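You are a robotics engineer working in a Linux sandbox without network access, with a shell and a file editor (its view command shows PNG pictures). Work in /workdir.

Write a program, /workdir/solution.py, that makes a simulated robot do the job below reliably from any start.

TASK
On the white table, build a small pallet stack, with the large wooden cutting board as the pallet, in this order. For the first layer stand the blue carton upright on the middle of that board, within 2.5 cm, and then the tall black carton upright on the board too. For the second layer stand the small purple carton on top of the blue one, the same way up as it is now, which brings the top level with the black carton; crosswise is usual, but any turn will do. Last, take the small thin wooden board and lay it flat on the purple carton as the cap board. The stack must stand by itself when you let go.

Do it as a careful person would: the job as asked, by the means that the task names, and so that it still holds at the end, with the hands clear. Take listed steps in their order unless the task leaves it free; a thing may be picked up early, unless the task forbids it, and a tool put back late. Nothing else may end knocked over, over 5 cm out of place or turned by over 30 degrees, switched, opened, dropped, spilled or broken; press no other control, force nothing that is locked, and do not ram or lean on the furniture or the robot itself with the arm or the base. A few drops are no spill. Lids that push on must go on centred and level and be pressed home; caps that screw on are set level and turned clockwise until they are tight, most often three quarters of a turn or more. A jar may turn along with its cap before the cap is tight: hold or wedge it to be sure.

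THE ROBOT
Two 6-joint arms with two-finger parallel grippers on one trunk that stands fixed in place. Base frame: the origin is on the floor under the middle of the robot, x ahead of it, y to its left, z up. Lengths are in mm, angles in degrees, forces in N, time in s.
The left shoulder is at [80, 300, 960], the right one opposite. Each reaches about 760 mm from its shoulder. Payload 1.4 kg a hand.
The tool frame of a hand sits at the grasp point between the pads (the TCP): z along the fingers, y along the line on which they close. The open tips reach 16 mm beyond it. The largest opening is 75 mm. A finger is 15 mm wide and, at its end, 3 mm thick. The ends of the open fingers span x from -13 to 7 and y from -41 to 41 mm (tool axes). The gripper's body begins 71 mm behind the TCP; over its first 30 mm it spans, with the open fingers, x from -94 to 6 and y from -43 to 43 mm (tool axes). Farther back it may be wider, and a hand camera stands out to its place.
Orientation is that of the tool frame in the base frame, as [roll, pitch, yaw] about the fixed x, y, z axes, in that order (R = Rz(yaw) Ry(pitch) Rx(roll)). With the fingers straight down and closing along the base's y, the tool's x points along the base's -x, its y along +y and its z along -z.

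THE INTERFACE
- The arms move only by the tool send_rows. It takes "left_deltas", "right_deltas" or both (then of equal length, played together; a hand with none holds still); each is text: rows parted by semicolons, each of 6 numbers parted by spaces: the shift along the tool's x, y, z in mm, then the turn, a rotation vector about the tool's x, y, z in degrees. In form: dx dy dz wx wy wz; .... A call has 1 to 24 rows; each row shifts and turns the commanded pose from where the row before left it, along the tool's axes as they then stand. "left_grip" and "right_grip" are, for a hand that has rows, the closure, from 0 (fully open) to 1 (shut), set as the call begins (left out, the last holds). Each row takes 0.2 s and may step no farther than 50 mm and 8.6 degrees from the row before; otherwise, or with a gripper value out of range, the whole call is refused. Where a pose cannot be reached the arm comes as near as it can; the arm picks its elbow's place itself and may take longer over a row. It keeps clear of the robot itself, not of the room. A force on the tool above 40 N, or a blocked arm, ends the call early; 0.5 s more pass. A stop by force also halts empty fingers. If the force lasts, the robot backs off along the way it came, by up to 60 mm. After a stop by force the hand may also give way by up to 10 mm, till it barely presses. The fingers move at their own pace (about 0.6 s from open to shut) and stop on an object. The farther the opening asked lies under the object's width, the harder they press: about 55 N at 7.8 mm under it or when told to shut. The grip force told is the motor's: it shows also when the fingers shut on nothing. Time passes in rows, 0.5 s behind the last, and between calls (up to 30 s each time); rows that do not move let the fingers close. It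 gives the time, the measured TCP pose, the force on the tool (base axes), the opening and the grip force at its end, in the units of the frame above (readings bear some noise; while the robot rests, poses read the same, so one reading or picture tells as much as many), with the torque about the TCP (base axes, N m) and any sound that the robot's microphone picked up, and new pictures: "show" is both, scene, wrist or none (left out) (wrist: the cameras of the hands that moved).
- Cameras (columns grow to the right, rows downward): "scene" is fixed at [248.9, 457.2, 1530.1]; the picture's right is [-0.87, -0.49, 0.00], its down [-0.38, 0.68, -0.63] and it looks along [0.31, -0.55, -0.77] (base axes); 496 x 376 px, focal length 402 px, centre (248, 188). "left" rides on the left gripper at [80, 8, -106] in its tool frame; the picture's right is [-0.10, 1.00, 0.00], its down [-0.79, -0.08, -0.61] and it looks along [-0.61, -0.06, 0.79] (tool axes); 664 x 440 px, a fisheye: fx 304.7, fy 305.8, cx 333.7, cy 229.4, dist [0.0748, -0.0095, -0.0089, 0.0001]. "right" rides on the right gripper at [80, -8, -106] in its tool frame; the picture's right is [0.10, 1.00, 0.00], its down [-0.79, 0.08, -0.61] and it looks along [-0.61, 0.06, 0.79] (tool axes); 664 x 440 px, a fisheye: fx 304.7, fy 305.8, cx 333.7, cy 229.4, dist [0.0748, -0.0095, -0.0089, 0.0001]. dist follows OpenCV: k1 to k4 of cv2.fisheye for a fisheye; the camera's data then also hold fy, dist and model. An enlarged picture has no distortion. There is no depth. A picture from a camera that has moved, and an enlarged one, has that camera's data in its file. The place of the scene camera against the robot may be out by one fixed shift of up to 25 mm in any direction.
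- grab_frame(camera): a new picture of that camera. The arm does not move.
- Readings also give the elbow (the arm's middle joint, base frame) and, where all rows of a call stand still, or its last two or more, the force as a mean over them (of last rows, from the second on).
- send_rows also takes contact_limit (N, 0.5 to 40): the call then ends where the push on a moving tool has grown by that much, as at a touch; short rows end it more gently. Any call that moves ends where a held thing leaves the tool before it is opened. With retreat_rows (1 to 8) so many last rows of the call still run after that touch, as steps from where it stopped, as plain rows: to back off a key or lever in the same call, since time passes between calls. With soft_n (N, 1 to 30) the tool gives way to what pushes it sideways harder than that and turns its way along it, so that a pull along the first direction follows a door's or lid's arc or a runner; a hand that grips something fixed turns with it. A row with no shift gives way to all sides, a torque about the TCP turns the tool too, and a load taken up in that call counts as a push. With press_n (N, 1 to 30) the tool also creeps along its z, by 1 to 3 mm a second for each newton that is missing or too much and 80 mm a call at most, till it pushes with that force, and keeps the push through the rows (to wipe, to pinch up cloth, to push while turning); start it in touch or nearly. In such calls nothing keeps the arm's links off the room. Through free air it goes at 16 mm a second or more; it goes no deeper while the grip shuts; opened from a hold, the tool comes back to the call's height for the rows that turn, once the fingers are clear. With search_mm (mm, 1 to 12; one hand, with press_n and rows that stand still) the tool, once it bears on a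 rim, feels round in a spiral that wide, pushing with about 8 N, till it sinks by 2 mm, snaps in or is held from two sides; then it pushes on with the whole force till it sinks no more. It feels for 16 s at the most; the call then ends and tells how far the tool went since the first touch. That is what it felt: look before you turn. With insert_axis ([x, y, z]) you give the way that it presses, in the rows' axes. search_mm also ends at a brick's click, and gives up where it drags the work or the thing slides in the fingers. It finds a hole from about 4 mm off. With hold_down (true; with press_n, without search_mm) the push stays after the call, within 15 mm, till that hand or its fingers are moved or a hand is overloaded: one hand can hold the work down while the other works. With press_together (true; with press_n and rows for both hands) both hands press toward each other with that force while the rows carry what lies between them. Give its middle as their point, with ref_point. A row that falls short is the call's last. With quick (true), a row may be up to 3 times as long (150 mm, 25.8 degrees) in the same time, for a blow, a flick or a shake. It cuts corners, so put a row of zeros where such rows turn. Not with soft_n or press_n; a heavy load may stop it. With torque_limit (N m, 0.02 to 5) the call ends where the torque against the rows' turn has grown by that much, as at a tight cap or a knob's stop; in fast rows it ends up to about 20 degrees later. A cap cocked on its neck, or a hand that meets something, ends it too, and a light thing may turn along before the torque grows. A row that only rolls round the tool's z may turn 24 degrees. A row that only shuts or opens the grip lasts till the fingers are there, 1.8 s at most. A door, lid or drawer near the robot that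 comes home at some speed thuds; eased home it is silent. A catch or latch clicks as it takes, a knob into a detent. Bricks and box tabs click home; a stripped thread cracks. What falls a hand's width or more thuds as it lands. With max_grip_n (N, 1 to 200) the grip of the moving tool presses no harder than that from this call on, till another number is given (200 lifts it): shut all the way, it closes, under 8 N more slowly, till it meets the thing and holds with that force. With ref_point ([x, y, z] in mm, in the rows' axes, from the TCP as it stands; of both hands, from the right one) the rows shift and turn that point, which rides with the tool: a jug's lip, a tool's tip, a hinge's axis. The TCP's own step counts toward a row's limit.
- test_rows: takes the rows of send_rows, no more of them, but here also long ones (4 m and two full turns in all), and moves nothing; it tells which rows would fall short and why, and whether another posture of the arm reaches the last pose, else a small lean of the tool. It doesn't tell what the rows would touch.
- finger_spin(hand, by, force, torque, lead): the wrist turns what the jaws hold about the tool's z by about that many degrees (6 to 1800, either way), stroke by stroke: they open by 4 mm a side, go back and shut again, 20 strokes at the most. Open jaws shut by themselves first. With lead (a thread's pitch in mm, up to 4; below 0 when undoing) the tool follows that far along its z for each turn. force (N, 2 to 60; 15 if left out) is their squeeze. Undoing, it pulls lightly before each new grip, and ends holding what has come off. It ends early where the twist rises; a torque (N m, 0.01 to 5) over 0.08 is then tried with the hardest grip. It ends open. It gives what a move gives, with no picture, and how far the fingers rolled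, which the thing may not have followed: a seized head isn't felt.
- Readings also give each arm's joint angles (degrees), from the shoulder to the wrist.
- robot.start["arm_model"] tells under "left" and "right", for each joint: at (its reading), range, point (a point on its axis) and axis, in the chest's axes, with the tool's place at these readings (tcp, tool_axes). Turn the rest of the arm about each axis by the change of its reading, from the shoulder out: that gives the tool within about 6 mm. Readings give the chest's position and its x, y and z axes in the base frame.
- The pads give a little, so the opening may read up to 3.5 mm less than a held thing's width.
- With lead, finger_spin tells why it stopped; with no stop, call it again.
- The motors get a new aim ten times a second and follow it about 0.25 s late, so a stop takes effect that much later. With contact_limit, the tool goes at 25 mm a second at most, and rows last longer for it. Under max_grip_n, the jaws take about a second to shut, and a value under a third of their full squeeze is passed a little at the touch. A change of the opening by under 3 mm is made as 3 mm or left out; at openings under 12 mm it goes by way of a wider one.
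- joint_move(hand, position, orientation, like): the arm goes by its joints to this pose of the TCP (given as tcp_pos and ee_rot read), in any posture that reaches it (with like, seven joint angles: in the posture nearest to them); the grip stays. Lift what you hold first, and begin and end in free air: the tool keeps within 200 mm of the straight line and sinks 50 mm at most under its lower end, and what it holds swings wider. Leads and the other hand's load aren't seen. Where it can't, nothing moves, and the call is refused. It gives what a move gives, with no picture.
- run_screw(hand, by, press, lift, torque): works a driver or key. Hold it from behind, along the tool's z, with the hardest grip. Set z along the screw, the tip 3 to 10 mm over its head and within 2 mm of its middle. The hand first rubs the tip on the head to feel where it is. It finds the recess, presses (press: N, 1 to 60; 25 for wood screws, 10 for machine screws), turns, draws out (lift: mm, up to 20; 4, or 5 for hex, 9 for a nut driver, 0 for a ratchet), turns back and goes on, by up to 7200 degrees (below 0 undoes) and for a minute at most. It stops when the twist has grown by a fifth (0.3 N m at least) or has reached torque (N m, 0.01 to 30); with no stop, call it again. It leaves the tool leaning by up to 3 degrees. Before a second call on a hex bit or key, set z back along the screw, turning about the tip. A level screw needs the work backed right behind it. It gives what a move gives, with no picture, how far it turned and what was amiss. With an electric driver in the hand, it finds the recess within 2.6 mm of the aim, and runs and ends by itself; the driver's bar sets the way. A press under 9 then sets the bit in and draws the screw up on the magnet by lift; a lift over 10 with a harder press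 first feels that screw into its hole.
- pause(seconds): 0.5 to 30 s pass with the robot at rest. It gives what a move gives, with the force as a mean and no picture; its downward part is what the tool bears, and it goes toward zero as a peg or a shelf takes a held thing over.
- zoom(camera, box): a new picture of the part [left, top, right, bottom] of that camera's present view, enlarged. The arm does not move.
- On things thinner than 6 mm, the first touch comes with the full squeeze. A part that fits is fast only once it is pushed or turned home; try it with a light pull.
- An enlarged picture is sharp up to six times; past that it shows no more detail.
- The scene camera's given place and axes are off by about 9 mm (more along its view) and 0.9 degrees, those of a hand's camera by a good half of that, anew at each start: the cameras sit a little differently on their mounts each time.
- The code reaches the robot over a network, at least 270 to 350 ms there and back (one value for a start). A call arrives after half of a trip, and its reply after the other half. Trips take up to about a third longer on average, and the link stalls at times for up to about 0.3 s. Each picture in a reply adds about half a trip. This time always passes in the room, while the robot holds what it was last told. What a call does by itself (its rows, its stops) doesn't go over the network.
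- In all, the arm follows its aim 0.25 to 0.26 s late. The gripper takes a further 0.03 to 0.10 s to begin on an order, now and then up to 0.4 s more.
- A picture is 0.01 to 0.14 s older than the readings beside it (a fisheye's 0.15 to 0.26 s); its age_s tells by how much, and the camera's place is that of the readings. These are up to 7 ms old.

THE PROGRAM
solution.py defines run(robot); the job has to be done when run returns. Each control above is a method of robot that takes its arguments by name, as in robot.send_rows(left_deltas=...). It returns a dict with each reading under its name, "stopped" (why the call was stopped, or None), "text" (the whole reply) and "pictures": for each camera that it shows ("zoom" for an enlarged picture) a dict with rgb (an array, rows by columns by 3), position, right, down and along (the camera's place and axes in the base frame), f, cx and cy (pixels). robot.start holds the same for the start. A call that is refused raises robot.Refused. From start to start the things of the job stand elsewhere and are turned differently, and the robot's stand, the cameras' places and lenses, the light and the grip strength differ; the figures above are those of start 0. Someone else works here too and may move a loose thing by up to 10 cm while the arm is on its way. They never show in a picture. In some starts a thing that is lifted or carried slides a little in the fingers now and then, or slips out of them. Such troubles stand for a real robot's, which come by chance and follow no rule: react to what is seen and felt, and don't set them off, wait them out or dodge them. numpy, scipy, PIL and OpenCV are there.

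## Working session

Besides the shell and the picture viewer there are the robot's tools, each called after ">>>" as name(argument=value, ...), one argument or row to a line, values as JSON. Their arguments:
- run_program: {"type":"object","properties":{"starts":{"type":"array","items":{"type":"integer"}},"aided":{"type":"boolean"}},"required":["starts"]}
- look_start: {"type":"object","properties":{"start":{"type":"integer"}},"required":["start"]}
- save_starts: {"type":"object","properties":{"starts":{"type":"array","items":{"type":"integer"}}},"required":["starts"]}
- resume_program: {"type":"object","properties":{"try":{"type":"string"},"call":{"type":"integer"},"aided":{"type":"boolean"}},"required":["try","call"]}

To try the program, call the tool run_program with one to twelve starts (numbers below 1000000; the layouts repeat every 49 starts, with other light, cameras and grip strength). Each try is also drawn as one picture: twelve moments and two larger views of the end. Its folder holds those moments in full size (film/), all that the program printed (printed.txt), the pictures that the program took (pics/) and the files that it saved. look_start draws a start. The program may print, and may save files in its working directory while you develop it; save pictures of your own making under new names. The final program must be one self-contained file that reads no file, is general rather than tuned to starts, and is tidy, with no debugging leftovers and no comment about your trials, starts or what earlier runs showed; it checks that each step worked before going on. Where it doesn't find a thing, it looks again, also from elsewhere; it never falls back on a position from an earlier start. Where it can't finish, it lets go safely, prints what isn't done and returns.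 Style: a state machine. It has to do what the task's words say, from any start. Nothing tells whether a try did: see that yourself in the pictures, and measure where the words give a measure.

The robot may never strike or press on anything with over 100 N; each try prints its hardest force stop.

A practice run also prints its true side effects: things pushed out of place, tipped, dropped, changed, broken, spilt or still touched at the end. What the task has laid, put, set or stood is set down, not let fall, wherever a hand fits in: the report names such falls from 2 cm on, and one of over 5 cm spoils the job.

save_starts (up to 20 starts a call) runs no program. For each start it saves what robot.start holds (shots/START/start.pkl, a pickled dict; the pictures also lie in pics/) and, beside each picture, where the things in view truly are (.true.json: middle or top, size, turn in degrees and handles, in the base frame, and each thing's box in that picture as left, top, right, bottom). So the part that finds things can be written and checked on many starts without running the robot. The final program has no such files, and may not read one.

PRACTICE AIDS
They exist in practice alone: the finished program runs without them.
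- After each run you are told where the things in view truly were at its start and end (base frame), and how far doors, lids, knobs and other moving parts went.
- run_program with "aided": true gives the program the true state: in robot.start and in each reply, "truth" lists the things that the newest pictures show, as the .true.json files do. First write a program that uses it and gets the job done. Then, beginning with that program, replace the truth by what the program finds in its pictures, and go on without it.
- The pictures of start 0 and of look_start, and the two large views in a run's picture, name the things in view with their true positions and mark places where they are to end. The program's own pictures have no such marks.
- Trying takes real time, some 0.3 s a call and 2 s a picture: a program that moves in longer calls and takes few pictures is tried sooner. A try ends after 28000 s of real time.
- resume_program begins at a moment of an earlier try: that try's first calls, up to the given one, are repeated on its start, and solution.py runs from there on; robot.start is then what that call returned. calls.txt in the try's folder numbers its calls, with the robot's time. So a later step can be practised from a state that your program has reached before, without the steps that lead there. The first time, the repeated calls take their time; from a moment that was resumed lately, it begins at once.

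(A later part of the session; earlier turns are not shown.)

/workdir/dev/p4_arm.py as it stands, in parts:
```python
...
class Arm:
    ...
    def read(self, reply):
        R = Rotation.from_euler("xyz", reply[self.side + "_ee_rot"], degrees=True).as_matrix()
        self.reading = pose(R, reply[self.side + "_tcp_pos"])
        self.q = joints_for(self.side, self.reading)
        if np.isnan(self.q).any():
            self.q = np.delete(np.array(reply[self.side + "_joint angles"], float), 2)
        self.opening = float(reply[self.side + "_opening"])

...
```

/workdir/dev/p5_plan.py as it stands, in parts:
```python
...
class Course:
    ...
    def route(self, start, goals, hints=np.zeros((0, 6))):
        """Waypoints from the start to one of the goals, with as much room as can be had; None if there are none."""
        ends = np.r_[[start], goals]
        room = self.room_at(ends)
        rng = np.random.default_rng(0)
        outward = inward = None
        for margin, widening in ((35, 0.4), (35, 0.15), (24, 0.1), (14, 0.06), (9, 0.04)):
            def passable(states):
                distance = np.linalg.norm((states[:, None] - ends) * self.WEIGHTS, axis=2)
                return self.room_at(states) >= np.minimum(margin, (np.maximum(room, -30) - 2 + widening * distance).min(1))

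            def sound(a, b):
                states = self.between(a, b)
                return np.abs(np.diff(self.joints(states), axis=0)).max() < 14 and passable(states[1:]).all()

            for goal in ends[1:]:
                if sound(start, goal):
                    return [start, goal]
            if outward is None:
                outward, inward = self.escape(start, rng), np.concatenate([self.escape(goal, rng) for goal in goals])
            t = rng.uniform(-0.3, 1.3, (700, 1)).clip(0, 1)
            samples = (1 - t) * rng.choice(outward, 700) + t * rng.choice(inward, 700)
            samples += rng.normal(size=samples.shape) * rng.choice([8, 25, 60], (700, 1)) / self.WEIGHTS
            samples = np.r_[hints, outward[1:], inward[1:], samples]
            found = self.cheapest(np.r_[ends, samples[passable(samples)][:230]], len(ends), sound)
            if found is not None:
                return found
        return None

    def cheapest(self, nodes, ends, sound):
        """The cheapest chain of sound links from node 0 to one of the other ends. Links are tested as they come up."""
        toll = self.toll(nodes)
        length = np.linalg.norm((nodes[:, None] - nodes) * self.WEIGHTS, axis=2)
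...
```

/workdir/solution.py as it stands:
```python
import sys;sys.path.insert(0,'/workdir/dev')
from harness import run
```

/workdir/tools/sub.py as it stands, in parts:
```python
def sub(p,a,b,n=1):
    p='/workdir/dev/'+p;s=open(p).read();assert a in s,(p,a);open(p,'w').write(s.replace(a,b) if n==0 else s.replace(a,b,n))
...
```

```bash
cd /workdir; cat dev/p7_job.py
```

```text
from p6_scene import *  #DEV


# ---------------------------------------------------------------- the job

FAST, CARRY_SPEED, SLOW = 36.0, 18.0, 10.0          # the most mm in a row of 0.2 s
LEG = 5                                             # states of a route, some 12 mm apart, between two looks
GRIP_FORCE = {"blue": 15.0, "black": 15.0, "purple": 15.0, "cap": 45.0}         # cartons dent from about 20 N
WEIGHT = {"blue": 5.8, "black": 4.7, "purple": 5.3, "cap": 3.0}
WIDTH = {"blue": 50.0, "black": 60.0, "purple": 40.0, "cap": 10.0}
MOST_OFFSET = {"blue": 20.0, "black": np.inf, "purple": 13.0, "cap": 15.0}      # from the middle of the support
TITLE = {"blue": "blue carton", "black": "black carton", "purple": "purple carton", "cap": "cap board",
         "pallet": "large board", "tin": "tin", "table": "table"}
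MOST_MOVES, MOST_MISHAPS, MOST_SURVEYS, MOST_REGRIPS = 28, 10, 3, 3
# Tool poses from which a hand surveys the table, as for the left one: x, y, z, heading, tilt.
VANTAGES = np.array([(420, 300, 1025, -62, 30), (390, 200, 1030, -10, 22), (350, 20, 1020, 15, 30), (520, 170, 1060, -25, 45)])
SECOND_THOUGHT = np.array([15, 45, 12, 9, -7])      # how the vantages differ in each further survey


class Changed(Exception):
    """Something stands elsewhere than was planned for."""


def displacement(name, before, after):
    """How far apart the corners of a thing are in two poses."""
    return np.linalg.norm(carry(after, SHAPES[name].corners) - carry(before, SHAPES[name].corners), axis=1).max()


def vantage_poses(side, vantages):
    return [pose(tool_axes(SIDES[side] * heading, tilt), (x, SIDES[side] * y, z)) for x, y, z, heading, tilt in vantages]


class Job:
    """The state machine. Each state is a method that gives the next one."""

    def __init__(self, robot):
        self.robot, self.body = robot, Body(robot)
        self.arms = self.body.arms
        self.scene = Scene(self.body)
        self.planner = Planner(self.arms)
        self.move = self.origin = self.course = None
        self.way = np.zeros((0, 6))     # the states through which the load has still to go
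        self.moves = self.mishaps = self.surveys = self.aims = 0
        self.served = []                # for each finished move aside, the thing for which it made way
        self.regripped = []             # the things that were put down for a better hold
        self.swinging = False           # whether the held thing is left to swing back as it is set down
        self.quitting = None            # why the job is being given up

    def run(self):
        state = self.survey
        while state:
            LOG(state.__name__, self)  #DEV
            try:
                state = state()
            except Changed:
                state = self.aim if self.scene.held else self.choose
            except (Stopped, self.robot.Refused) as stop:
                print("Interrupted:", stop)
                LOG("stopped " + str(stop), self)  #DEV
                self.mishaps += 1
                if self.mishaps >= MOST_MISHAPS:
                    self.quitting = "the arm was stopped too often"
                state = self.recover if self.mishaps < MOST_MISHAPS + 5 else self.report

    # ---- helpers

    @property
    def arm(self):
        return self.arms[self.move.side]

    def watch(self):
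        """Look, and go on only if the things outside the hand are where they were."""
        before = self.scene.places()
        self.scene.look()
        after = self.scene.places()
        if any(displacement(name, before[name], after[name]) > 12 for name in after if name not in ("tin", self.scene.held)):
            raise Changed()

    def travel(self, arm, T):
        """Take an empty hand to T, in short legs with a look between them where it is near things. False if there is no way."""
        course = Course(self.planner.room(arm.side, self.scene.places()))
        route = course.route(arm.q, [arm.joints(T)]) or []
        loose = [solid for name, solid in course.room.solids.items() if name not in ("table", "pallet")]
        blind = 0
        for a, b in zip(route, route[1:]):
            path = course.between(a, b)[1:]
            near = np.r_[gap(loose, *body_balls(arm, path, arm.opening)) < 90, True]
            while len(path):
                if near[:min(LEG, len(path))].any() and blind >= LEG - 1:
                    self.watch()
                    blind = 0
                count = min(max(LEG, near.argmax()), len(path))
                self.body.follow(arm, np.r_[[arm.q], path[:count]], FAST)
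                path, near, blind = path[count:], near[count:], blind + count
        return bool(route)

    def go_home(self, arm):
        return apart(arm.hand(), watch_pose(arm.side))[0] < 40 or self.travel(arm, watch_pose(arm.side))

    def fault(self, name):
        """What keeps a thing from counting as stacked, or None."""
        places, support = self.scene.places(), SUPPORT[name]
        if name not in places or name in self.scene.lost:
            return "was not found"
        T = places[name]
        if name == self.scene.held or lean_of(T) > 5 or bearer_of(name, T, places) != support:
            return "is not upright on the " + TITLE[support]
        offset = np.linalg.norm(T[:2, 3] - places[support][:2, 3])
        if offset > MOST_OFFSET[name] or (support == "pallet" and not within(support, places[support], name, T, 0)):
            return "is too far off the middle of the " + TITLE[support]
        return None

    def berth(self, T):
        return self.planner.berth(self.move, T, self.scene.places())

    def at_rest(self, T):
        """The tool pose at which the thing in its grasp rests at T."""
        places, name = self.scene.places(), self.move.name
        bearer = bearer_of(name, T, places)
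        return resting(name, self.berth(T)[1], self.move.grasp, bearer, places[bearer])

    def lifted(self, T):
        """The thing's pose when it is held just over T."""
        return shifted(self.at_rest(T), HOVER * UP) @ inverse(self.move.grasp)

    def find_way(self, start):
        """Plan how the thing goes from this pose to just over the move's target. False if there is no way."""
        self.course = LoadedCourse(self.planner.room(self.move.side, self.scene.places()), self.move.name, self.move.grasp)
        route = self.course.route_between(start, self.lifted(self.move.target), self.way)
        if route:
            self.way = np.concatenate([self.course.between(a, b)[1:] for a, b in zip(route, route[1:])])
        return bool(route)

    def gripping(self):
        return abs(self.arm.opening - WIDTH[self.move.name] + 1) < 5

    def open_hand(self):
        """Stop bearing the thing, then open the fingers."""
        self.arm.bear(0)
        self.body.line(self.arm, self.arm.hand(), SLOW)
        LOG("unloaded", self)  #DEV
        self.body.grip(self.arm, OPENING[self.move.name])
        self.scene.release()
        LOG("released", self)  #DEV

    def hold(self):
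        """The grasp to reckon with: as it is seen, or as it will be once the thing has swung back between the fingers."""
        T, hand = self.scene.places()[self.move.name], self.arm.hand()
        return inverse(levelled(T, hand[:3, 3]) if self.swinging else T) @ hand

    def check_load(self):
        """Look at the load and all else. True if it lies in the hand as the move expects."""
        if not self.gripping():
            raise Stopped("the %s has left the hand" % TITLE[self.move.name])
        self.watch()
        return displacement(self.move.name, inverse(self.move.grasp), inverse(self.hold())) < 8

    def slipping(self):
        """Whether the thing has slid so far that it is better put down and taken anew than carried on."""
        name = self.move.name
        to_go = apart(self.scene.places()[name], self.move.target)[0]
        return purchase(name, self.scene.grasp()) < 15 and to_go > 90 and self.regripped.count(name) < MOST_REGRIPS

    def destinations(self):
        """The moves for the thing in the hand, from the one that was meant to the last resorts."""
        side, name, serves, places = self.move.side, self.move.name, self.move.serves, self.scene.places()
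        self.swinging = False
        if self.aims < 12 and self.slipping():
            self.regripped.append(name)
            self.aims = 12
        if not self.quitting and self.aims < 12:
            if not serves:
                yield from self.planner.direct(name, places, (side, self.hold()))
            yield from self.planner.asides(name, serves or name, places, (side, self.hold()))
        for self.swinging in (False, True):
            yield from self.planner.refuges(name, places, (side, self.hold()), self.origin)

    def feasible(self):
        """Whether there is a way for the hand to the move's thing, and for the thing to its target."""
        places = self.scene.places()
        if self.move.hover and not self.find_way(self.lifted(places[self.move.name])):
            return False
        outer = self.arm.joints(self.berth(places[self.move.name])[2])
        return Course(self.planner.room(self.move.side, places)).route(self.arm.q, [outer]) is not None

    # ---- states: looking round

    def survey(self):
        """Find all things, from the fixed camera and from several vantages of both hands."""
        self.scene.forget()
        for arm in self.arms.values():
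            if arm.hand()[2, 3] < 990:
                self.body.line(arm, pose(tool_axes(0, 15), np.r_[arm.hand()[:2, 3], 1005]), 22)
            self.go_home(arm)
        overview = self.scene.overview()
        shots = self.scene.shoot(*self.arms.values())
        for arm in self.arms.values():
            for T in vantage_poses(arm.side, VANTAGES + self.surveys * SECOND_THOUGHT):
                if self.travel(arm, T):
                    shots += self.scene.shoot(arm)
            self.go_home(arm)
        self.surveys += 1
        if self.scene.survey(overview, shots):
            return self.choose
        if self.surveys < MOST_SURVEYS:
            return self.survey
        self.quitting = "the things could not all be made out"
        return self.report

    def search(self):
        """Look all over the table for what has gone from its place, from one vantage after another."""
        for arm in self.arms.values():
            self.go_home(arm)
        self.scene.look(thorough=True)
        for arm in self.arms.values():
            for T in vantage_poses(arm.side, VANTAGES):
                if self.scene.lost and self.travel(arm, T):
                    self.scene.look(thorough=True)
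            self.go_home(arm)
        if self.scene.lost:
            self.quitting = "a thing is no longer to be found"
        return self.choose

    def choose(self):
        """Decide on the next move."""
        places = self.scene.places()
        name = next((n for n in STEPS if self.fault(n)), None)
        self.moves += 1
        if self.moves > MOST_MOVES:
            self.quitting = self.quitting or "too many moves were needed"
        if self.quitting or name is None:
            return self.withdraw
        if self.scene.lost:
            return self.search
        top = topmost(name, places)
        options = self.planner.options(name, places, self.served.count(name) > 1) if top == name else self.planner.refuges(top, places)
        for self.move in options:
            if self.feasible():
                return self.fetch
        self.quitting = "no safe way was found to move the " + TITLE[top]
        return self.withdraw

    # ---- states: taking a thing

    def fetch(self):
        """Bring the open hand up to the thing."""
        name = self.move.name
        if not (self.go_home(self.arms[other(self.arm.side)]) and self.travel(self.arm, self.berth(self.scene.places()[name])[2])):
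            raise Stopped("there is no way to the " + TITLE[name])
        self.body.grip(self.arm, OPENING[name])
        self.watch()
        self.scene.insist_on(name)
        return self.choose if self.scene.lost or np.isinf(self.berth(self.scene.places()[name])[0]) else self.enter

    def enter(self):
        """Slide the fingers round it."""
        _, inner, outer = self.berth(self.scene.places()[self.move.name])
        way = twist_between(outer, inner)
        for share in (0.15, 0.5, 1):
            self.body.line(self.arm, nudged(outer, share * way), SLOW)
            self.body.settle(self.arm, nudged(outer, share * way), 2.5)
        try:
            self.watch()
        except Changed:
            self.body.line(self.arm, outer, SLOW)
            return self.choose
        return self.grip

    def grip(self):
        name = self.move.name
        self.origin, self.aims, self.swinging = self.scene.places()[name], 0, False
        self.body.settle(self.arm, self.at_rest(self.origin), 2.0)
        if self.body.grip(self.arm, 0, GRIP_FORCE[name]) < 0.8 * GRIP_FORCE[name]:
            self.body.grip(self.arm, 0, 1.17 * GRIP_FORCE[name])
        LOG("gripped", self)  #DEV
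        if not self.gripping():
            raise Stopped("the fingers have missed the " + TITLE[name])
        self.scene.take(name, self.arm, self.move.grasp if name == "cap" else inverse(self.origin) @ self.arm.hand())
        return self.lift if self.move.hover else self.drag

    def drag(self):
        self.body.line(self.arm, shifted(self.move.target @ self.move.grasp, 1.5 * UP), SLOW)
        return self.let_go

    def lift(self):
        start = self.arm.hand()
        self.arm.bear(WEIGHT[self.move.name], inverse(self.scene.grasp())[:3, 3])
        for height in (HOVER / 2, HOVER + 4):
            self.body.line(self.arm, shifted(start, height * UP), SLOW / 2)
        self.check_load()
        name = self.move.name
        if self.scene.places()[name][2, 3] < self.origin[2, 3] + 8 and self.regripped.count(name) < MOST_REGRIPS:
            self.regripped.append(name)
            self.move.target = self.origin
            return self.set_down
        return self.aim

    # ---- states: placing it

    def aim(self):
        """Choose the place and the way there, for the thing as it now lies in the hand."""
        self.aims += 1
        for self.move in self.destinations() if self.aims < 20 else ():
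            if self.find_way(self.arm.hand() @ inverse(self.move.grasp)):
                return self.carry
        return self.lower

    def carry(self):
        leg, self.way = self.way[:LEG], self.way[LEG:]
        self.body.follow(self.arm, np.r_[[self.arm.q], self.course.joints(leg)], CARRY_SPEED)
        if not self.check_load():
            return self.aim
        return self.carry if len(self.way) else self.set_down

    def set_down(self):
        """Lower the thing in steps, each aimed anew, till it is seen to rest on its place."""
        name = self.move.name
        bearer = bearer_of(name, self.move.target, self.course.room.places)
        on_bearer = inverse(self.course.room.places[bearer]) @ self.move.target
        for height in (8, -1, -1.5, -2):
            self.move.grasp, self.move.target = self.hold(), self.scene.places()[bearer] @ on_bearer
            T = shifted(self.at_rest(self.move.target), height * UP)
            self.body.line(self.arm, T, SLOW / 2)
            self.body.settle(self.arm, T, 2.5, 2 if height > 0 else 1)
            self.check_load()
            miss = self.scene.places()[name][:3, 3] - (T @ inverse(self.move.grasp))[:3, 3] + height * UP
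            if height < 0 and np.linalg.norm(miss[:2]) < 6 + self.aims / 2 and miss[2] < 3.5 + self.aims / 4:
                return self.let_go
        return self.aim

    def lower(self):
        """The last resort: straight down onto whatever is below."""
        name, places, drops = self.move.name, self.scene.places(), np.arange(0, 260, 2)
        skins = carry(shifted(places[name], -drops[:, None] * UP), SKINS[name])
        drop = drops[(gap(self.planner.room(self.move.side, places).without(name), skins) < 1).argmax()]
        self.body.line(self.arm, shifted(self.arm.hand(), -drop * UP), SLOW / 2)
        self.open_hand()
        self.scene.look()
        return self.choose

    def let_go(self):
        _, inner, outer = self.berth(self.move.target)
        self.served.append(self.move.serves)
        self.open_hand()
        self.body.settle(self.arm, inner, 4.0, 1)
        self.body.line(self.arm, outer, SLOW)
        self.scene.look()
        return self.choose

    # ---- states: mishaps and the end

    def recover(self):
        """After a stop: back off from what was met, or open a hand that has lost its thing, and look."""
        if self.move and self.arm.opening < OPENING[self.move.name] - 8 and not (self.scene.held and self.gripping()):
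            self.open_hand()
        else:
            self.body.back_off()
        if not self.scene.things:
            return self.survey
        self.scene.look()
        return self.aim if self.scene.held else self.choose

    def withdraw(self):
        """Take both hands clear, and see once more how the stack stands."""
        for arm in self.arms.values():
            self.go_home(arm)
        self.scene.look()
        return self.choose if not self.quitting and any(self.fault(name) for name in STEPS) else self.report

    def report(self):
        faults = ["The %s %s." % (TITLE[name], self.fault(name)) for name in STEPS if self.fault(name)]
        print("Not done: %s." % self.quitting if faults else "The stack is built.", *faults)
        return None


LOG = lambda *a: None  #DEV


def run(robot):
    Job(robot).run()
```

```bash
cd /workdir; cat /tmp/t29.py; cat tools/mc.py; cat tools/sub.py
```

```text
import sys;sys.path.insert(0,'/workdir/tools')
import mc
from mc import *
np.set_printoptions(precision=0,suppress=True,linewidth=200)
old=Job.find_way
def fw(self,start):
    way=self.way;r=old(self,start)
    if self.scene.held and not r:
        c=self.course;print({n:(T[:3,3],round(yaw_of(T))) for n,T in self.scene.places().items()});print('target',self.move.target[:3,3],yaw_of(self.move.target))
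        q=c.joints(way)
        for s,a,b,qq in zip(way,c.room_at(way),joint_room(q),q): print(s,'room %.0f jr %.1f'%(a,b),qq)
        sys.exit()
    return r
Job.find_way=fw
mc(int(sys.argv[1]))
"""Planner Monte-Carlo with arm errors and sloppy execution: S[:seed[:thing]]"""
import sys;sys.path.insert(0,'/workdir/tools')
from plan import *
import pickle
def jitter(T,rng,p,a): return nudged(T,np.r_[rng.normal(0,p,2),0,0,0,rng.normal(0,a)])
def mc(s,seed=0,who=None):
    job=Job(Fake(start(s)));P=truth_all(s);out=[];t0=time.process_time();rng=np.random.default_rng([s,seed]);sc=job.scene
    G=pose(turn(2,rng.normal(0,.7)),(rng.normal(0,6),rng.normal(0,6),0));P={n:G@T for n,T in P.items()}
    for a in job.arms.values():
        a.errors=rng.normal(size=24)*Arm.SPREAD*np.repeat([1,.8,.6,1,1,1,.5,1],3);a.q=a.joints(watch_pose(a.side))
    def put(P): sc.things={n:Frame(T) for n,T in P.items()};sc.held=sc.holder=None
    def relearn(a): a.errors=a.errors+rng.normal(size=24)*np.repeat([.1,.3,.7,.1,.2,.1,1.2,.2],3)
    for it in range(14):
        put(P);name=next((n for n in STEPS if job.fault(n)),None)
        if who and name==who:
            P={**P,who:shove(who,P,rng)};out.append('SHOVE %s %s %.0f'%(who,P[who][:2,3].round(),yaw_of(P[who])));who=None;continue
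        snap=dict(places=P,arms={n:dict(errors=a.errors,q=a.q,opening=a.opening) for n,a in job.arms.items()},served=list(job.served))
        st=job.choose()
        if st.__name__!='fetch': break
        m=job.move;a=job.arm;job.arms[other(a.side)].q=job.arms[other(a.side)].joints(watch_pose(other(a.side)))
        a.q=a.joints(job.berth(P[m.name])[2]);a.opening=OPENING[m.name];relearn(a)
        c,inner,outer=job.berth(P[m.name])
        if np.isinf(c): out.append('REPLAN '+m.name);continue
        if m.hover:
            job.origin,job.aims=P[m.name],0
            g=m.grasp if m.name=='cap' else nudged(m.grasp,np.r_[rng.normal(0,2),0,rng.normal(0,2)+(rng.random()<.3)*rng.uniform(3,10),0,rng.normal(0,2),0])
            a.q=a.joints(shifted(job.at_rest(P[m.name]),24*UP));a.opening=WIDTH[m.name]
            if np.isnan(a.q).any(): out.append('NANQ');break
            sc.take(m.name,a,g);relearn(a)
            if job.aim().__name__!='carry': out.append('LOWER '+m.name);break
            m2=job.move
            if m2.serves and not m.serves:
                Q=sc.places();D=job.planner.direct(m.name,Q,(a.side,job.hold()));job.move=Move(0,a.side,m.name,job.hold(),m.target,None,HOVER)
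                out.append('PUTBACK(direct %d berth %.1f crowd %.1f way %s start %.1f q %s)'%(len(D),job.berth(m.target)[0],crowding(m.name,m.target[None],Q)[0],job.find_way(Q[m.name]),job.course.room_at(job.course.state(Q[m.name])[None])[0],a.q.round()))
                job.move=m2;job.find_way(Q[m.name])
            m=m2
        out.append(desc(m,P,job.planner)+(' L%d'%len(job.way) if m.hover else ''));job.served.append(m.serves)
        c,inner,outer=job.berth(m.target);a.q=a.joints(outer);P={**P,m.name:jitter(m.target,rng,2.2,1.2)};a.opening=OPENING[m.name]
        if Course(job.planner.room(m.side,P)).route(a.q,[a.joints(watch_pose(a.side))]) is None: out[-1]+=' NOHOME'
    put(P);fail=any(job.fault(n) for n in STEPS)
    if fail: pickle.dump([snap],open('/tmp/snap_mc%d_%d.pkl'%(s,seed),'wb'))
    print('%d:%d'%(s,seed),'%.0fs'%(time.process_time()-t0),' | '.join(out),'FAIL '+str(job.quitting) if fail else '',flush=True)
if __name__=='__main__':
    for a in sys.argv[1:]:
        a=a.split(':');mc(int(a[0]),*map(int,a[1:2]),*a[2:])
def sub(p,a,b,n=1):
    p='/workdir/dev/'+p;s=open(p).read();assert a in s,(p,a);open(p,'w').write(s.replace(a,b) if n==0 else s.replace(a,b,n))
def cut(p,a,b,new):
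    p='/workdir/dev/'+p;s=open(p).read();i=s.index(a);j=s.index(b,i) if b else len(s);open(p,'w').write(s[:i]+new+s[j:])
```

```bash
cd /workdir; cat > /tmp/e.py <<'E'
import sys;sys.path.insert(0,'/workdir/tools')
from sub import *
sub('p5_plan.py','''            if found is not None:
                return found
        return None
''','''            if found is not None:
                return found
            for chain in ([start, *hints, goal] for goal in ends[1:] if len(hints)):
                if all(sound(a, b) for a, b in zip(chain, chain[1:])):
                    return chain
        return None
''')
sub('p5_plan.py','''with as much room as can be had; None if there are none."""''','''with as much room as can be had; None if there are none.
        The hints are states along an earlier way."""''')
E
python3 /tmp/e.py; OMP_NUM_THREADS=1 timeout 500 python3 tools/mc.py 21:0
```

```text
21:0 46s *bla l 1.4/1.1 t19 b0 d44 L12 | blu l 1.1/1.1 t41 b2 d36 L35 | bla l 2.2/0.8 t83 b0 d56 L29 | pur r 2.0/1.0 t50 b9 d28 L37 | cap r 1.4/0.9 h-39 d5/0 L40 
```

```bash
cd /workdir; ls runs | tr '\n' ' '
```

```text
003_start5 004_start20 005_start0 005_start1 005_start13 005_start2 005_start21 005_start7 006_start0 007_start0 008_start0 009_start18 010_start18 011_start16 011_start18 011_start19 011_start2 012_start1 012_start10 012_start16 012_start18 012_start19 012_start2 012_start20 012_start29 012_start39 012_start9 013_start1 013_start16 013_start18 013_start19 013_start28 013_start30 014_start1 014_start11 014_start12 014_start14 014_start22 014_start24 014_start28 014_start3 014_start37 014_start4 014_start6 014_start8 # notes (dev only)
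```

```bash
cd /workdir; cat > tools/build.py <<'E'
"""Concatenate the parts into one file: build.py [out]"""
import sys,re,glob
head='''"""Builds a small pallet stack on the large cutting board: the blue and the black carton, then the purple one on the
blue, and the thin board on top as the cap.

The things are found by fitting their outlines to the pictures of the three cameras, which also shows how far each
hand truly is from where it is read. A planner chooses arm, grasp, place and way, and a state machine (Job, at the
end) carries the moves out and looks after each one whether it has worked.
"""
import cv2
import numpy as np
from scipy.linalg import block_diag
from scipy.sparse.csgraph import dijkstra
from scipy.spatial import ConvexHull
from scipy.spatial.transform import Rotation
'''
parts=[]
for f in sorted(glob.glob('/workdir/dev/p[0-9]_*.py')):
    L=[l for l in open(f).read().split('\n') if '#DEV' not in l and not re.match(r'(import|from) \w',l)]
    parts.append('\n'.join(L).strip('\n'))
s=head+'\n\n'+'\n\n\n'.join(parts)+'\n'
s=re.sub(r'\n{4,}','\n\n\n',s)
out=sys.argv[1] if len(sys.argv)>1 else '/workdir/solution.py'
open(out,'w').write(s);compile(s,out,'exec');print(out,s.count('\n'),'lines')
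E
cat > tools/stub.sh <<'E'
printf "import sys;sys.path.insert(0,'/workdir/dev')\nfrom harness import run\n" > /workdir/solution.py
E
python3 tools/build.py /tmp/built.py; python3 -c "
import sys;sys.path.insert(0,'/tmp');import built;print('ok')"; python3 -m pyflakes /tmp/built.py 2>&1 | head; cp -r dev dev_bak_015
```

```text
/tmp/built.py 1988 lines
ok
python3.13: No module named pyflakes
```

>>> run_program(
  starts=[37,4,24,8,28,15,17,23,25,26,27,31],
  aided=true,
)

```text
start 37: the program ran to its end; ended at 1175 s after 604 calls; force stops 5, the hardest at 61 N; side effects: none; picture: runs/015_start37/film.png
truly, at the start (base frame, mm): descaler box middle [735.0, 74.0, 825.0], turned 0.0 degrees; fruit board top [557.0, -111.0, 774.0], turned -21.0 degrees; clip box middle [508.0, 110.0, 862.0], turned -77.0 degrees; cream charger box middle [492.0, -302.0, 795.0], turned 172.0 degrees; sandwich board middle [670.0, -370.0, 885.0], turned 0.0 degrees; wooden board middle [557.0, -111.0, 767.0], turned -21.0 degrees; caddy tin middle [670.0, -370.0, 820.0], turned 0.0 degrees
truly, at the end (base frame, mm): descaler box middle [556.0, -107.0, 839.0], turned -80.0 degrees; fruit board top [557.0, -111.0, 774.0], turned -21.0 degrees; clip box middle [486.0, -28.0, 876.0], turned -111.0 degrees; cream charger box middle [553.0, -107.0, 938.0], turned -169.0 degrees; sandwich board middle [554.0, -113.0, 978.0], turned 50.0 degrees; bean-to-cup steam wand middle [358.0, -890.0, 1106.0], turned to -0.0 degrees (shut 0.0, open 50.0); caddy tin middle [670.0, -370.0, 820.0], turned 0.0 degrees
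truly, parts that move: bean-to-cup steam wand turns from 0 (shut) to 50 (open) degrees: -0 at the start, -0 to -0 on the way, -0 at the end
Interrupted: stopped in row 4 (left hand): the force on the tool passed its limit at 61 N (the readings are from after the stop); the commanded pose is now the measured one
Interrupted: stopped in row 6 (left hand): the force on the tool passed its limit at 40 N (the readings are from after the stop); the commanded pose is now the measured one
Interrupted: the left hand is held back
Interrupted: the left hand is held back
Interrupted: stopped in row 2 (left hand): the force on the tool passed its limit at 40 N (the readings are from after the stop); the commanded pose is now the measured one
Interrupted: stopped in row 4 (left hand): the force on the tool passed its limit at 40 N (the readings are from after the stop); the commanded pose is now the measured one
Interrupted: stopped in row 1 (left hand): the force on the tool passed its limit at 40 N (the readings are from after the stop); the commanded pose is now the measured one
The stack is built.

start 4: the program ran to its end; ended at 956 s after 430 calls; force stops 0; side effects: none; picture: runs/015_start4/film.png
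truly, at the start (base frame, mm): descaler box middle [720.0, 200.0, 825.0], turned 0.0 degrees; fruit board top [626.0, -92.0, 774.0], turned -159.0 degrees; clip box middle [506.0, 129.0, 862.0], turned 43.0 degrees; cream charger box middle [463.0, -384.0, 795.0], turned -96.0 degrees; sandwich board middle [620.0, -370.0, 885.0], turned 0.0 degrees; caddy tin middle [620.0, -370.0, 820.0], turned 0.0 degrees; wooden board middle [626.0, -92.0, 767.0], turned -159.0 degrees; menu wedge middle [700.0, 410.0, 665.0], turned -90.0 degrees
truly, at the end (base frame, mm): descaler box middle [627.0, -92.0, 839.0], turned -39.0 degrees; fruit board top [626.0, -92.0, 774.0], turned -159.0 degrees; clip box middle [518.0, -77.0, 876.0], turned -70.0 degrees; cream charger box middle [624.0, -91.0, 938.0], turned -144.0 degrees; sandwich board middle [623.0, -90.0, 978.0], turned 107.0 degrees; caddy tin middle [620.0, -370.0, 820.0], turned 0.0 degrees
truly, parts that move: bean-to-cup steam wand turns from 0 (shut) to 50 (open) degrees: -0 at the start, -0 to -0 on the way, -0 at the end
Interrupted: stopped in row 5 (left hand): the held thing left the tool; the commanded pose is now the measured one
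The stack is built.

start 24: the program ran to its end; ended at 1013 s after 527 calls; force stops 0; side effects: none; picture: runs/015_start24/film.png
truly, at the start (base frame, mm): descaler box middle [597.0, 96.0, 825.0], turned 0.0 degrees; fruit board top [609.0, -121.0, 774.0], turned -168.0 degrees; clip box middle [517.0, 199.0, 862.0], turned 108.0 degrees; cream charger box middle [457.0, -432.0, 795.0], turned -86.0 degrees; sandwich board middle [620.0, -370.0, 885.0], turned 0.0 degrees; caddy tin middle [620.0, -370.0, 820.0], turned 0.0 degrees; wooden board middle [609.0, -121.0, 767.0], turned -168.0 degrees; menu wedge middle [700.0, 410.0, 665.0], turned -90.0 degrees
truly, at the end (base frame, mm): descaler box middle [607.0, -124.0, 839.0], turned 13.0 degrees; fruit board top [609.0, -121.0, 774.0], turned -168.0 degrees; clip box middle [500.0, -89.0, 876.0], turned 103.0 degrees; cream charger box middle [604.0, -123.0, 938.0], turned 59.0 degrees; sandwich board middle [604.0, -120.0, 978.0], turned 79.0 degrees; caddy tin middle [620.0, -370.0, 820.0], turned 0.0 degrees
truly, parts that move: bean-to-cup steam wand turns from 0 (shut) to 50 (open) degrees: -0 at the start, -0 to -0 on the way, -0 at the end
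The stack is built.

start 8: the program ran to its end; ended at 962 s after 516 calls; force stops 0; side effects: none; picture: runs/015_start8/film.png
truly, at the start (base frame, mm): descaler box middle [536.0, 148.0, 825.0], turned 0.0 degrees; fruit board top [584.0, -75.0, 774.0], turned 178.0 degrees; clip box middle [424.0, 194.0, 862.0], turned -14.0 degrees; cream charger box middle [531.0, -315.0, 795.0], turned -105.0 degrees; sandwich board middle [620.0, -370.0, 885.0], turned 0.0 degrees; caddy tin middle [620.0, -370.0, 820.0], turned 0.0 degrees; wooden board middle [584.0, -75.0, 767.0], turned 178.0 degrees; menu wedge middle [700.0, 410.0, 665.0], turned -90.0 degrees
truly, at the end (base frame, mm): descaler box middle [583.0, -76.0, 839.0], turned -2.0 degrees; fruit board top [584.0, -75.0, 774.0], turned 178.0 degrees; clip box middle [491.0, -16.0, 876.0], turned -93.0 degrees; cream charger box middle [580.0, -77.0, 938.0], turned -150.0 degrees; sandwich board middle [581.0, -80.0, 978.0], turned 79.0 degrees; caddy tin middle [620.0, -370.0, 820.0], turned 0.0 degrees
truly, parts that move: bean-to-cup steam wand turns from 0 (shut) to 50 (open) degrees: -0 at the start, -0 to -0 on the way, -0 at the end
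The stack is built.

start 28: the program ran to its end; ended at 708 s after 365 calls; force stops 0; side effects: none; picture: runs/015_start28/film.png
truly, at the start (base frame, mm): descaler box middle [671.0, 87.0, 825.0], turned 0.0 degrees; fruit board top [592.0, -91.0, 774.0], turned 175.0 degrees; clip box middle [462.0, 215.0, 862.0], turned 118.0 degrees; cream charger box middle [452.0, -368.0, 795.0], turned 12.0 degrees; sandwich board middle [620.0, -320.0, 885.0], turned 0.0 degrees; caddy tin middle [620.0, -320.0, 820.0], turned 0.0 degrees; wooden board middle [592.0, -91.0, 767.0], turned 175.0 degrees
truly, at the end (base frame, mm): descaler box middle [591.0, -92.0, 839.0], turned -4.0 degrees; fruit board top [592.0, -91.0, 774.0], turned 175.0 degrees; clip box middle [499.0, -29.0, 876.0], turned 86.0 degrees; cream charger box middle [589.0, -91.0, 938.0], turned 56.0 degrees; sandwich board middle [590.0, -90.0, 978.0], turned 87.0 degrees; bean-to-cup steam wand middle [308.0, -840.0, 1106.0], turned to -0.0 degrees (shut 0.0, open 50.0); caddy tin middle [620.0, -320.0, 820.0], turned 0.0 degrees
truly, parts that move: bean-to-cup steam wand turns from 0 (shut) to 50 (open) degrees: -0 at the start, -0 to -0 on the way, -0 at the end
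The stack is built.

start 15: the program ran to its end; ended at 844 s after 440 calls; force stops 0; side effects: none; picture: runs/015_start15/film.png
truly, at the start (base frame, mm): descaler box middle [661.0, 193.0, 825.0], turned 0.0 degrees; fruit board top [618.0, -6.0, 774.0], turned -7.0 degrees; clip box middle [522.0, 187.0, 862.0], turned 75.0 degrees; cream charger box middle [473.0, -286.0, 795.0], turned -137.0 degrees; sandwich board middle [620.0, -320.0, 885.0], turned 0.0 degrees; caddy tin middle [620.0, -320.0, 820.0], turned 0.0 degrees; wooden board middle [618.0, -6.0, 767.0], turned -7.0 degrees; menu wedge middle [700.0, 460.0, 665.0], turned -90.0 degrees
truly, at the end (base frame, mm): descaler box middle [617.0, -7.0, 839.0], turned -7.0 degrees; fruit board top [618.0, -6.0, 774.0], turned -7.0 degrees; clip box middle [526.0, 58.0, 876.0], turned 84.0 degrees; cream charger box middle [614.0, -2.0, 939.0], turned -123.0 degrees; sandwich board middle [612.0, 0.0, 979.0], turned 77.0 degrees; caddy tin middle [620.0, -320.0, 820.0], turned 0.0 degrees
truly, parts that move: bean-to-cup steam wand turns from 0 (shut) to 50 (open) degrees: -0 at the start, -0 to -0 on the way, -0 at the end
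The stack is built.

start 17: the program ran to its end; ended at 1479 s after 742 calls; force stops 0; side effects: none; picture: runs/015_start17/film.png
truly, at the start (base frame, mm): descaler box middle [529.0, 128.0, 825.0], turned 0.0 degrees; fruit board top [476.0, -43.0, 774.0], turned -5.0 degrees; clip box middle [418.0, 176.0, 862.0], turned 36.0 degrees; cream charger box middle [427.0, -403.0, 795.0], turned -138.0 degrees; sandwich board middle [570.0, -370.0, 885.0], turned 0.0 degrees; caddy tin middle [570.0, -370.0, 820.0], turned 0.0 degrees; wooden board middle [476.0, -43.0, 767.0], turned -5.0 degrees; menu wedge middle [650.0, 410.0, 665.0], turned -90.0 degrees; spare hopper middle [680.0, 570.0, 690.0], turned 0.0 degrees
truly, at the end (base frame, mm): descaler box middle [475.0, -46.0, 839.0], turned -5.0 degrees; fruit board top [476.0, -43.0, 774.0], turned -5.0 degrees; clip box middle [571.0, -6.0, 876.0], turned -80.0 degrees; cream charger box middle [475.0, -45.0, 938.0], turned 143.0 degrees; sandwich board middle [473.0, -42.0, 978.0], turned 104.0 degrees; caddy tin middle [570.0, -370.0, 820.0], turned 0.0 degrees; bean-to-cup steam wand middle [258.0, -890.0, 1106.0], turned to -0.0 degrees (shut 0.0, open 50.0)
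truly, parts that move: bean-to-cup steam wand turns from 0 (shut) to 50 (open) degrees: -0 at the start, -0 to -0 on the way, -0 at the end
Interrupted: the left hand is held back
Interrupted: the left hand is held back
Interrupted: the left hand is held back
Interrupted: the left hand is held back
Interrupted: the left hand is held back
Interrupted: the left hand is held back
Interrupted: the left hand is held back
Interrupted: the left hand is held back
Interrupted: the left hand is held back
The stack is built.

start 23: the program ran to its end; ended at 719 s after 336 calls; force stops 0; side effects: none; picture: runs/015_start23/film.png
truly, at the start (base frame, mm): descaler box middle [733.0, 50.0, 825.0], turned 0.0 degrees; fruit board top [492.0, -38.0, 774.0], turned -6.0 degrees; clip box middle [542.0, 150.0, 862.0], turned -40.0 degrees; cream charger box middle [477.0, -341.0, 795.0], turned 61.0 degrees; sandwich board middle [620.0, -370.0, 885.0], turned 0.0 degrees; caddy tin middle [620.0, -370.0, 820.0], turned 0.0 degrees; wooden board middle [492.0, -38.0, 767.0], turned -6.0 degrees; menu wedge middle [700.0, 410.0, 665.0], turned -90.0 degrees
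truly, at the end (base frame, mm): descaler box middle [492.0, -39.0, 839.0], turned -5.0 degrees; fruit board top [492.0, -38.0, 774.0], turned -6.0 degrees; clip box middle [401.0, 20.0, 876.0], turned -95.0 degrees; cream charger box middle [492.0, -44.0, 938.0], turned 99.0 degrees; sandwich board middle [488.0, -49.0, 978.0], turned 58.0 degrees; caddy tin middle [620.0, -370.0, 820.0], turned 0.0 degrees
truly, parts that move: bean-to-cup steam wand turns from 0 (shut) to 50 (open) degrees: -0 at the start, -0 to -0 on the way, -0 at the end
The stack is built.

start 25: the program ran to its end; ended at 864 s after 458 calls; force stops 0; side effects: none; picture: runs/015_start25/film.png
truly, at the start (base frame, mm): descaler box middle [668.0, 163.0, 825.0], turned 0.0 degrees; fruit board top [629.0, -103.0, 774.0], turned 38.0 degrees; clip box middle [516.0, 195.0, 862.0], turned 44.0 degrees; cream charger box middle [444.0, -335.0, 795.0], turned -88.0 degrees; sandwich board middle [620.0, -370.0, 885.0], turned 0.0 degrees; caddy tin middle [620.0, -370.0, 820.0], turned 0.0 degrees; wooden board middle [629.0, -103.0, 767.0], turned 38.0 degrees; menu wedge middle [700.0, 410.0, 665.0], turned -90.0 degrees
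truly, at the end (base frame, mm): descaler box middle [628.0, -102.0, 839.0], turned -52.0 degrees; fruit board top [629.0, -103.0, 774.0], turned 38.0 degrees; clip box middle [673.0, -1.0, 876.0], turned -55.0 degrees; cream charger box middle [626.0, -100.0, 938.0], turned -6.0 degrees; sandwich board middle [623.0, -98.0, 978.0], turned -36.0 degrees; caddy tin middle [620.0, -370.0, 820.0], turned 0.0 degrees
truly, parts that move: bean-to-cup steam wand turns from 0 (shut) to 50 (open) degrees: -0 at the start, -0 to -0 on the way, -0 at the end
The stack is built.

start 26: the program ran to its end; ended at 702 s after 365 calls; force stops 0; side effects: none; picture: runs/015_start26/film.png
truly, at the start (base frame, mm): descaler box middle [716.0, 111.0, 825.0], turned 0.0 degrees; fruit board top [600.0, -97.0, 774.0], turned -176.0 degrees; clip box middle [483.0, 130.0, 862.0], turned 89.0 degrees; cream charger box middle [478.0, -258.0, 795.0], turned 8.0 degrees; sandwich board middle [620.0, -270.0, 885.0], turned 0.0 degrees; caddy tin middle [620.0, -270.0, 820.0], turned 0.0 degrees; wooden board middle [600.0, -97.0, 767.0], turned -176.0 degrees
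truly, at the end (base frame, mm): descaler box middle [601.0, -101.0, 839.0], turned 5.0 degrees; fruit board top [600.0, -97.0, 774.0], turned -176.0 degrees; clip box middle [498.0, -54.0, 876.0], turned 95.0 degrees; cream charger box middle [600.0, -102.0, 938.0], turned 65.0 degrees; sandwich board middle [606.0, -109.0, 978.0], turned 64.0 degrees; bean-to-cup steam wand middle [308.0, -790.0, 1106.0], turned to -0.0 degrees (shut 0.0, open 50.0); caddy tin middle [620.0, -270.0, 820.0], turned 0.0 degrees
truly, parts that move: bean-to-cup steam wand turns from 0 (shut) to 50 (open) degrees: -0 at the start, -0 to -0 on the way, -0 at the end
Interrupted: stopped in row 5 (left hand): the arm was blocked; the commanded pose is now the measured one
The stack is built.

start 27: the program ran to its end; ended at 802 s after 400 calls; force stops 0; side effects: none; picture: runs/015_start27/film.png
truly, at the start (base frame, mm): descaler box middle [581.0, 238.0, 825.0], turned 0.0 degrees; fruit board top [517.0, -42.0, 774.0], turned -103.0 degrees; clip box middle [479.0, 206.0, 862.0], turned -124.0 degrees; cream charger box middle [559.0, -312.0, 795.0], turned -10.0 degrees; sandwich board middle [670.0, -320.0, 885.0], turned 0.0 degrees; caddy tin middle [670.0, -320.0, 820.0], turned 0.0 degrees; wooden board middle [517.0, -42.0, 767.0], turned -103.0 degrees
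truly, at the end (base frame, mm): descaler box middle [516.0, -43.0, 839.0], turned -15.0 degrees; fruit board top [517.0, -42.0, 774.0], turned -103.0 degrees; clip box middle [489.0, 64.0, 876.0], turned 166.0 degrees; cream charger box middle [517.0, -42.0, 938.0], turned -13.0 degrees; sandwich board middle [517.0, -44.0, 978.0], turned 7.0 degrees; bean-to-cup steam wand middle [358.0, -840.0, 1106.0], turned to -0.0 degrees (shut 0.0, open 50.0)
truly, parts that move: bean-to-cup steam wand turns from 0 (shut) to 50 (open) degrees: -0 at the start, -0 to -0 on the way, -0 at the end
The stack is built.

start 31: the program ran to its end; ended at 880 s after 468 calls; force stops 0; side effects: none; picture: runs/015_start31/film.png
truly, at the start (base frame, mm): descaler box middle [698.0, 110.0, 825.0], turned 0.0 degrees; fruit board top [482.0, -61.0, 774.0], turned -168.0 degrees; clip box middle [580.0, 146.0, 862.0], turned 37.0 degrees; cream charger box middle [483.0, -274.0, 795.0], turned 136.0 degrees; sandwich board middle [620.0, -320.0, 885.0], turned 0.0 degrees; caddy tin middle [620.0, -320.0, 820.0], turned 0.0 degrees; wooden board middle [482.0, -61.0, 767.0], turned -168.0 degrees; menu wedge middle [700.0, 460.0, 665.0], turned -90.0 degrees
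truly, at the end (base frame, mm): descaler box middle [480.0, -64.0, 839.0], turned 12.0 degrees; fruit board top [482.0, -61.0, 774.0], turned -168.0 degrees; clip box middle [569.0, 12.0, 876.0], turned -78.0 degrees; cream charger box middle [481.0, -64.0, 938.0], turned -169.0 degrees; sandwich board middle [484.0, -66.0, 978.0], turned 102.0 degrees; bean-to-cup steam wand middle [308.0, -840.0, 1106.0], turned to -0.0 degrees (shut 0.0, open 50.0); caddy tin middle [620.0, -320.0, 820.0], turned 0.0 degrees
truly, parts that move: bean-to-cup steam wand turns from 0 (shut) to 50 (open) degrees: -0 at the start, -0 to -0 on the way, -0 at the end
The stack is built.
```

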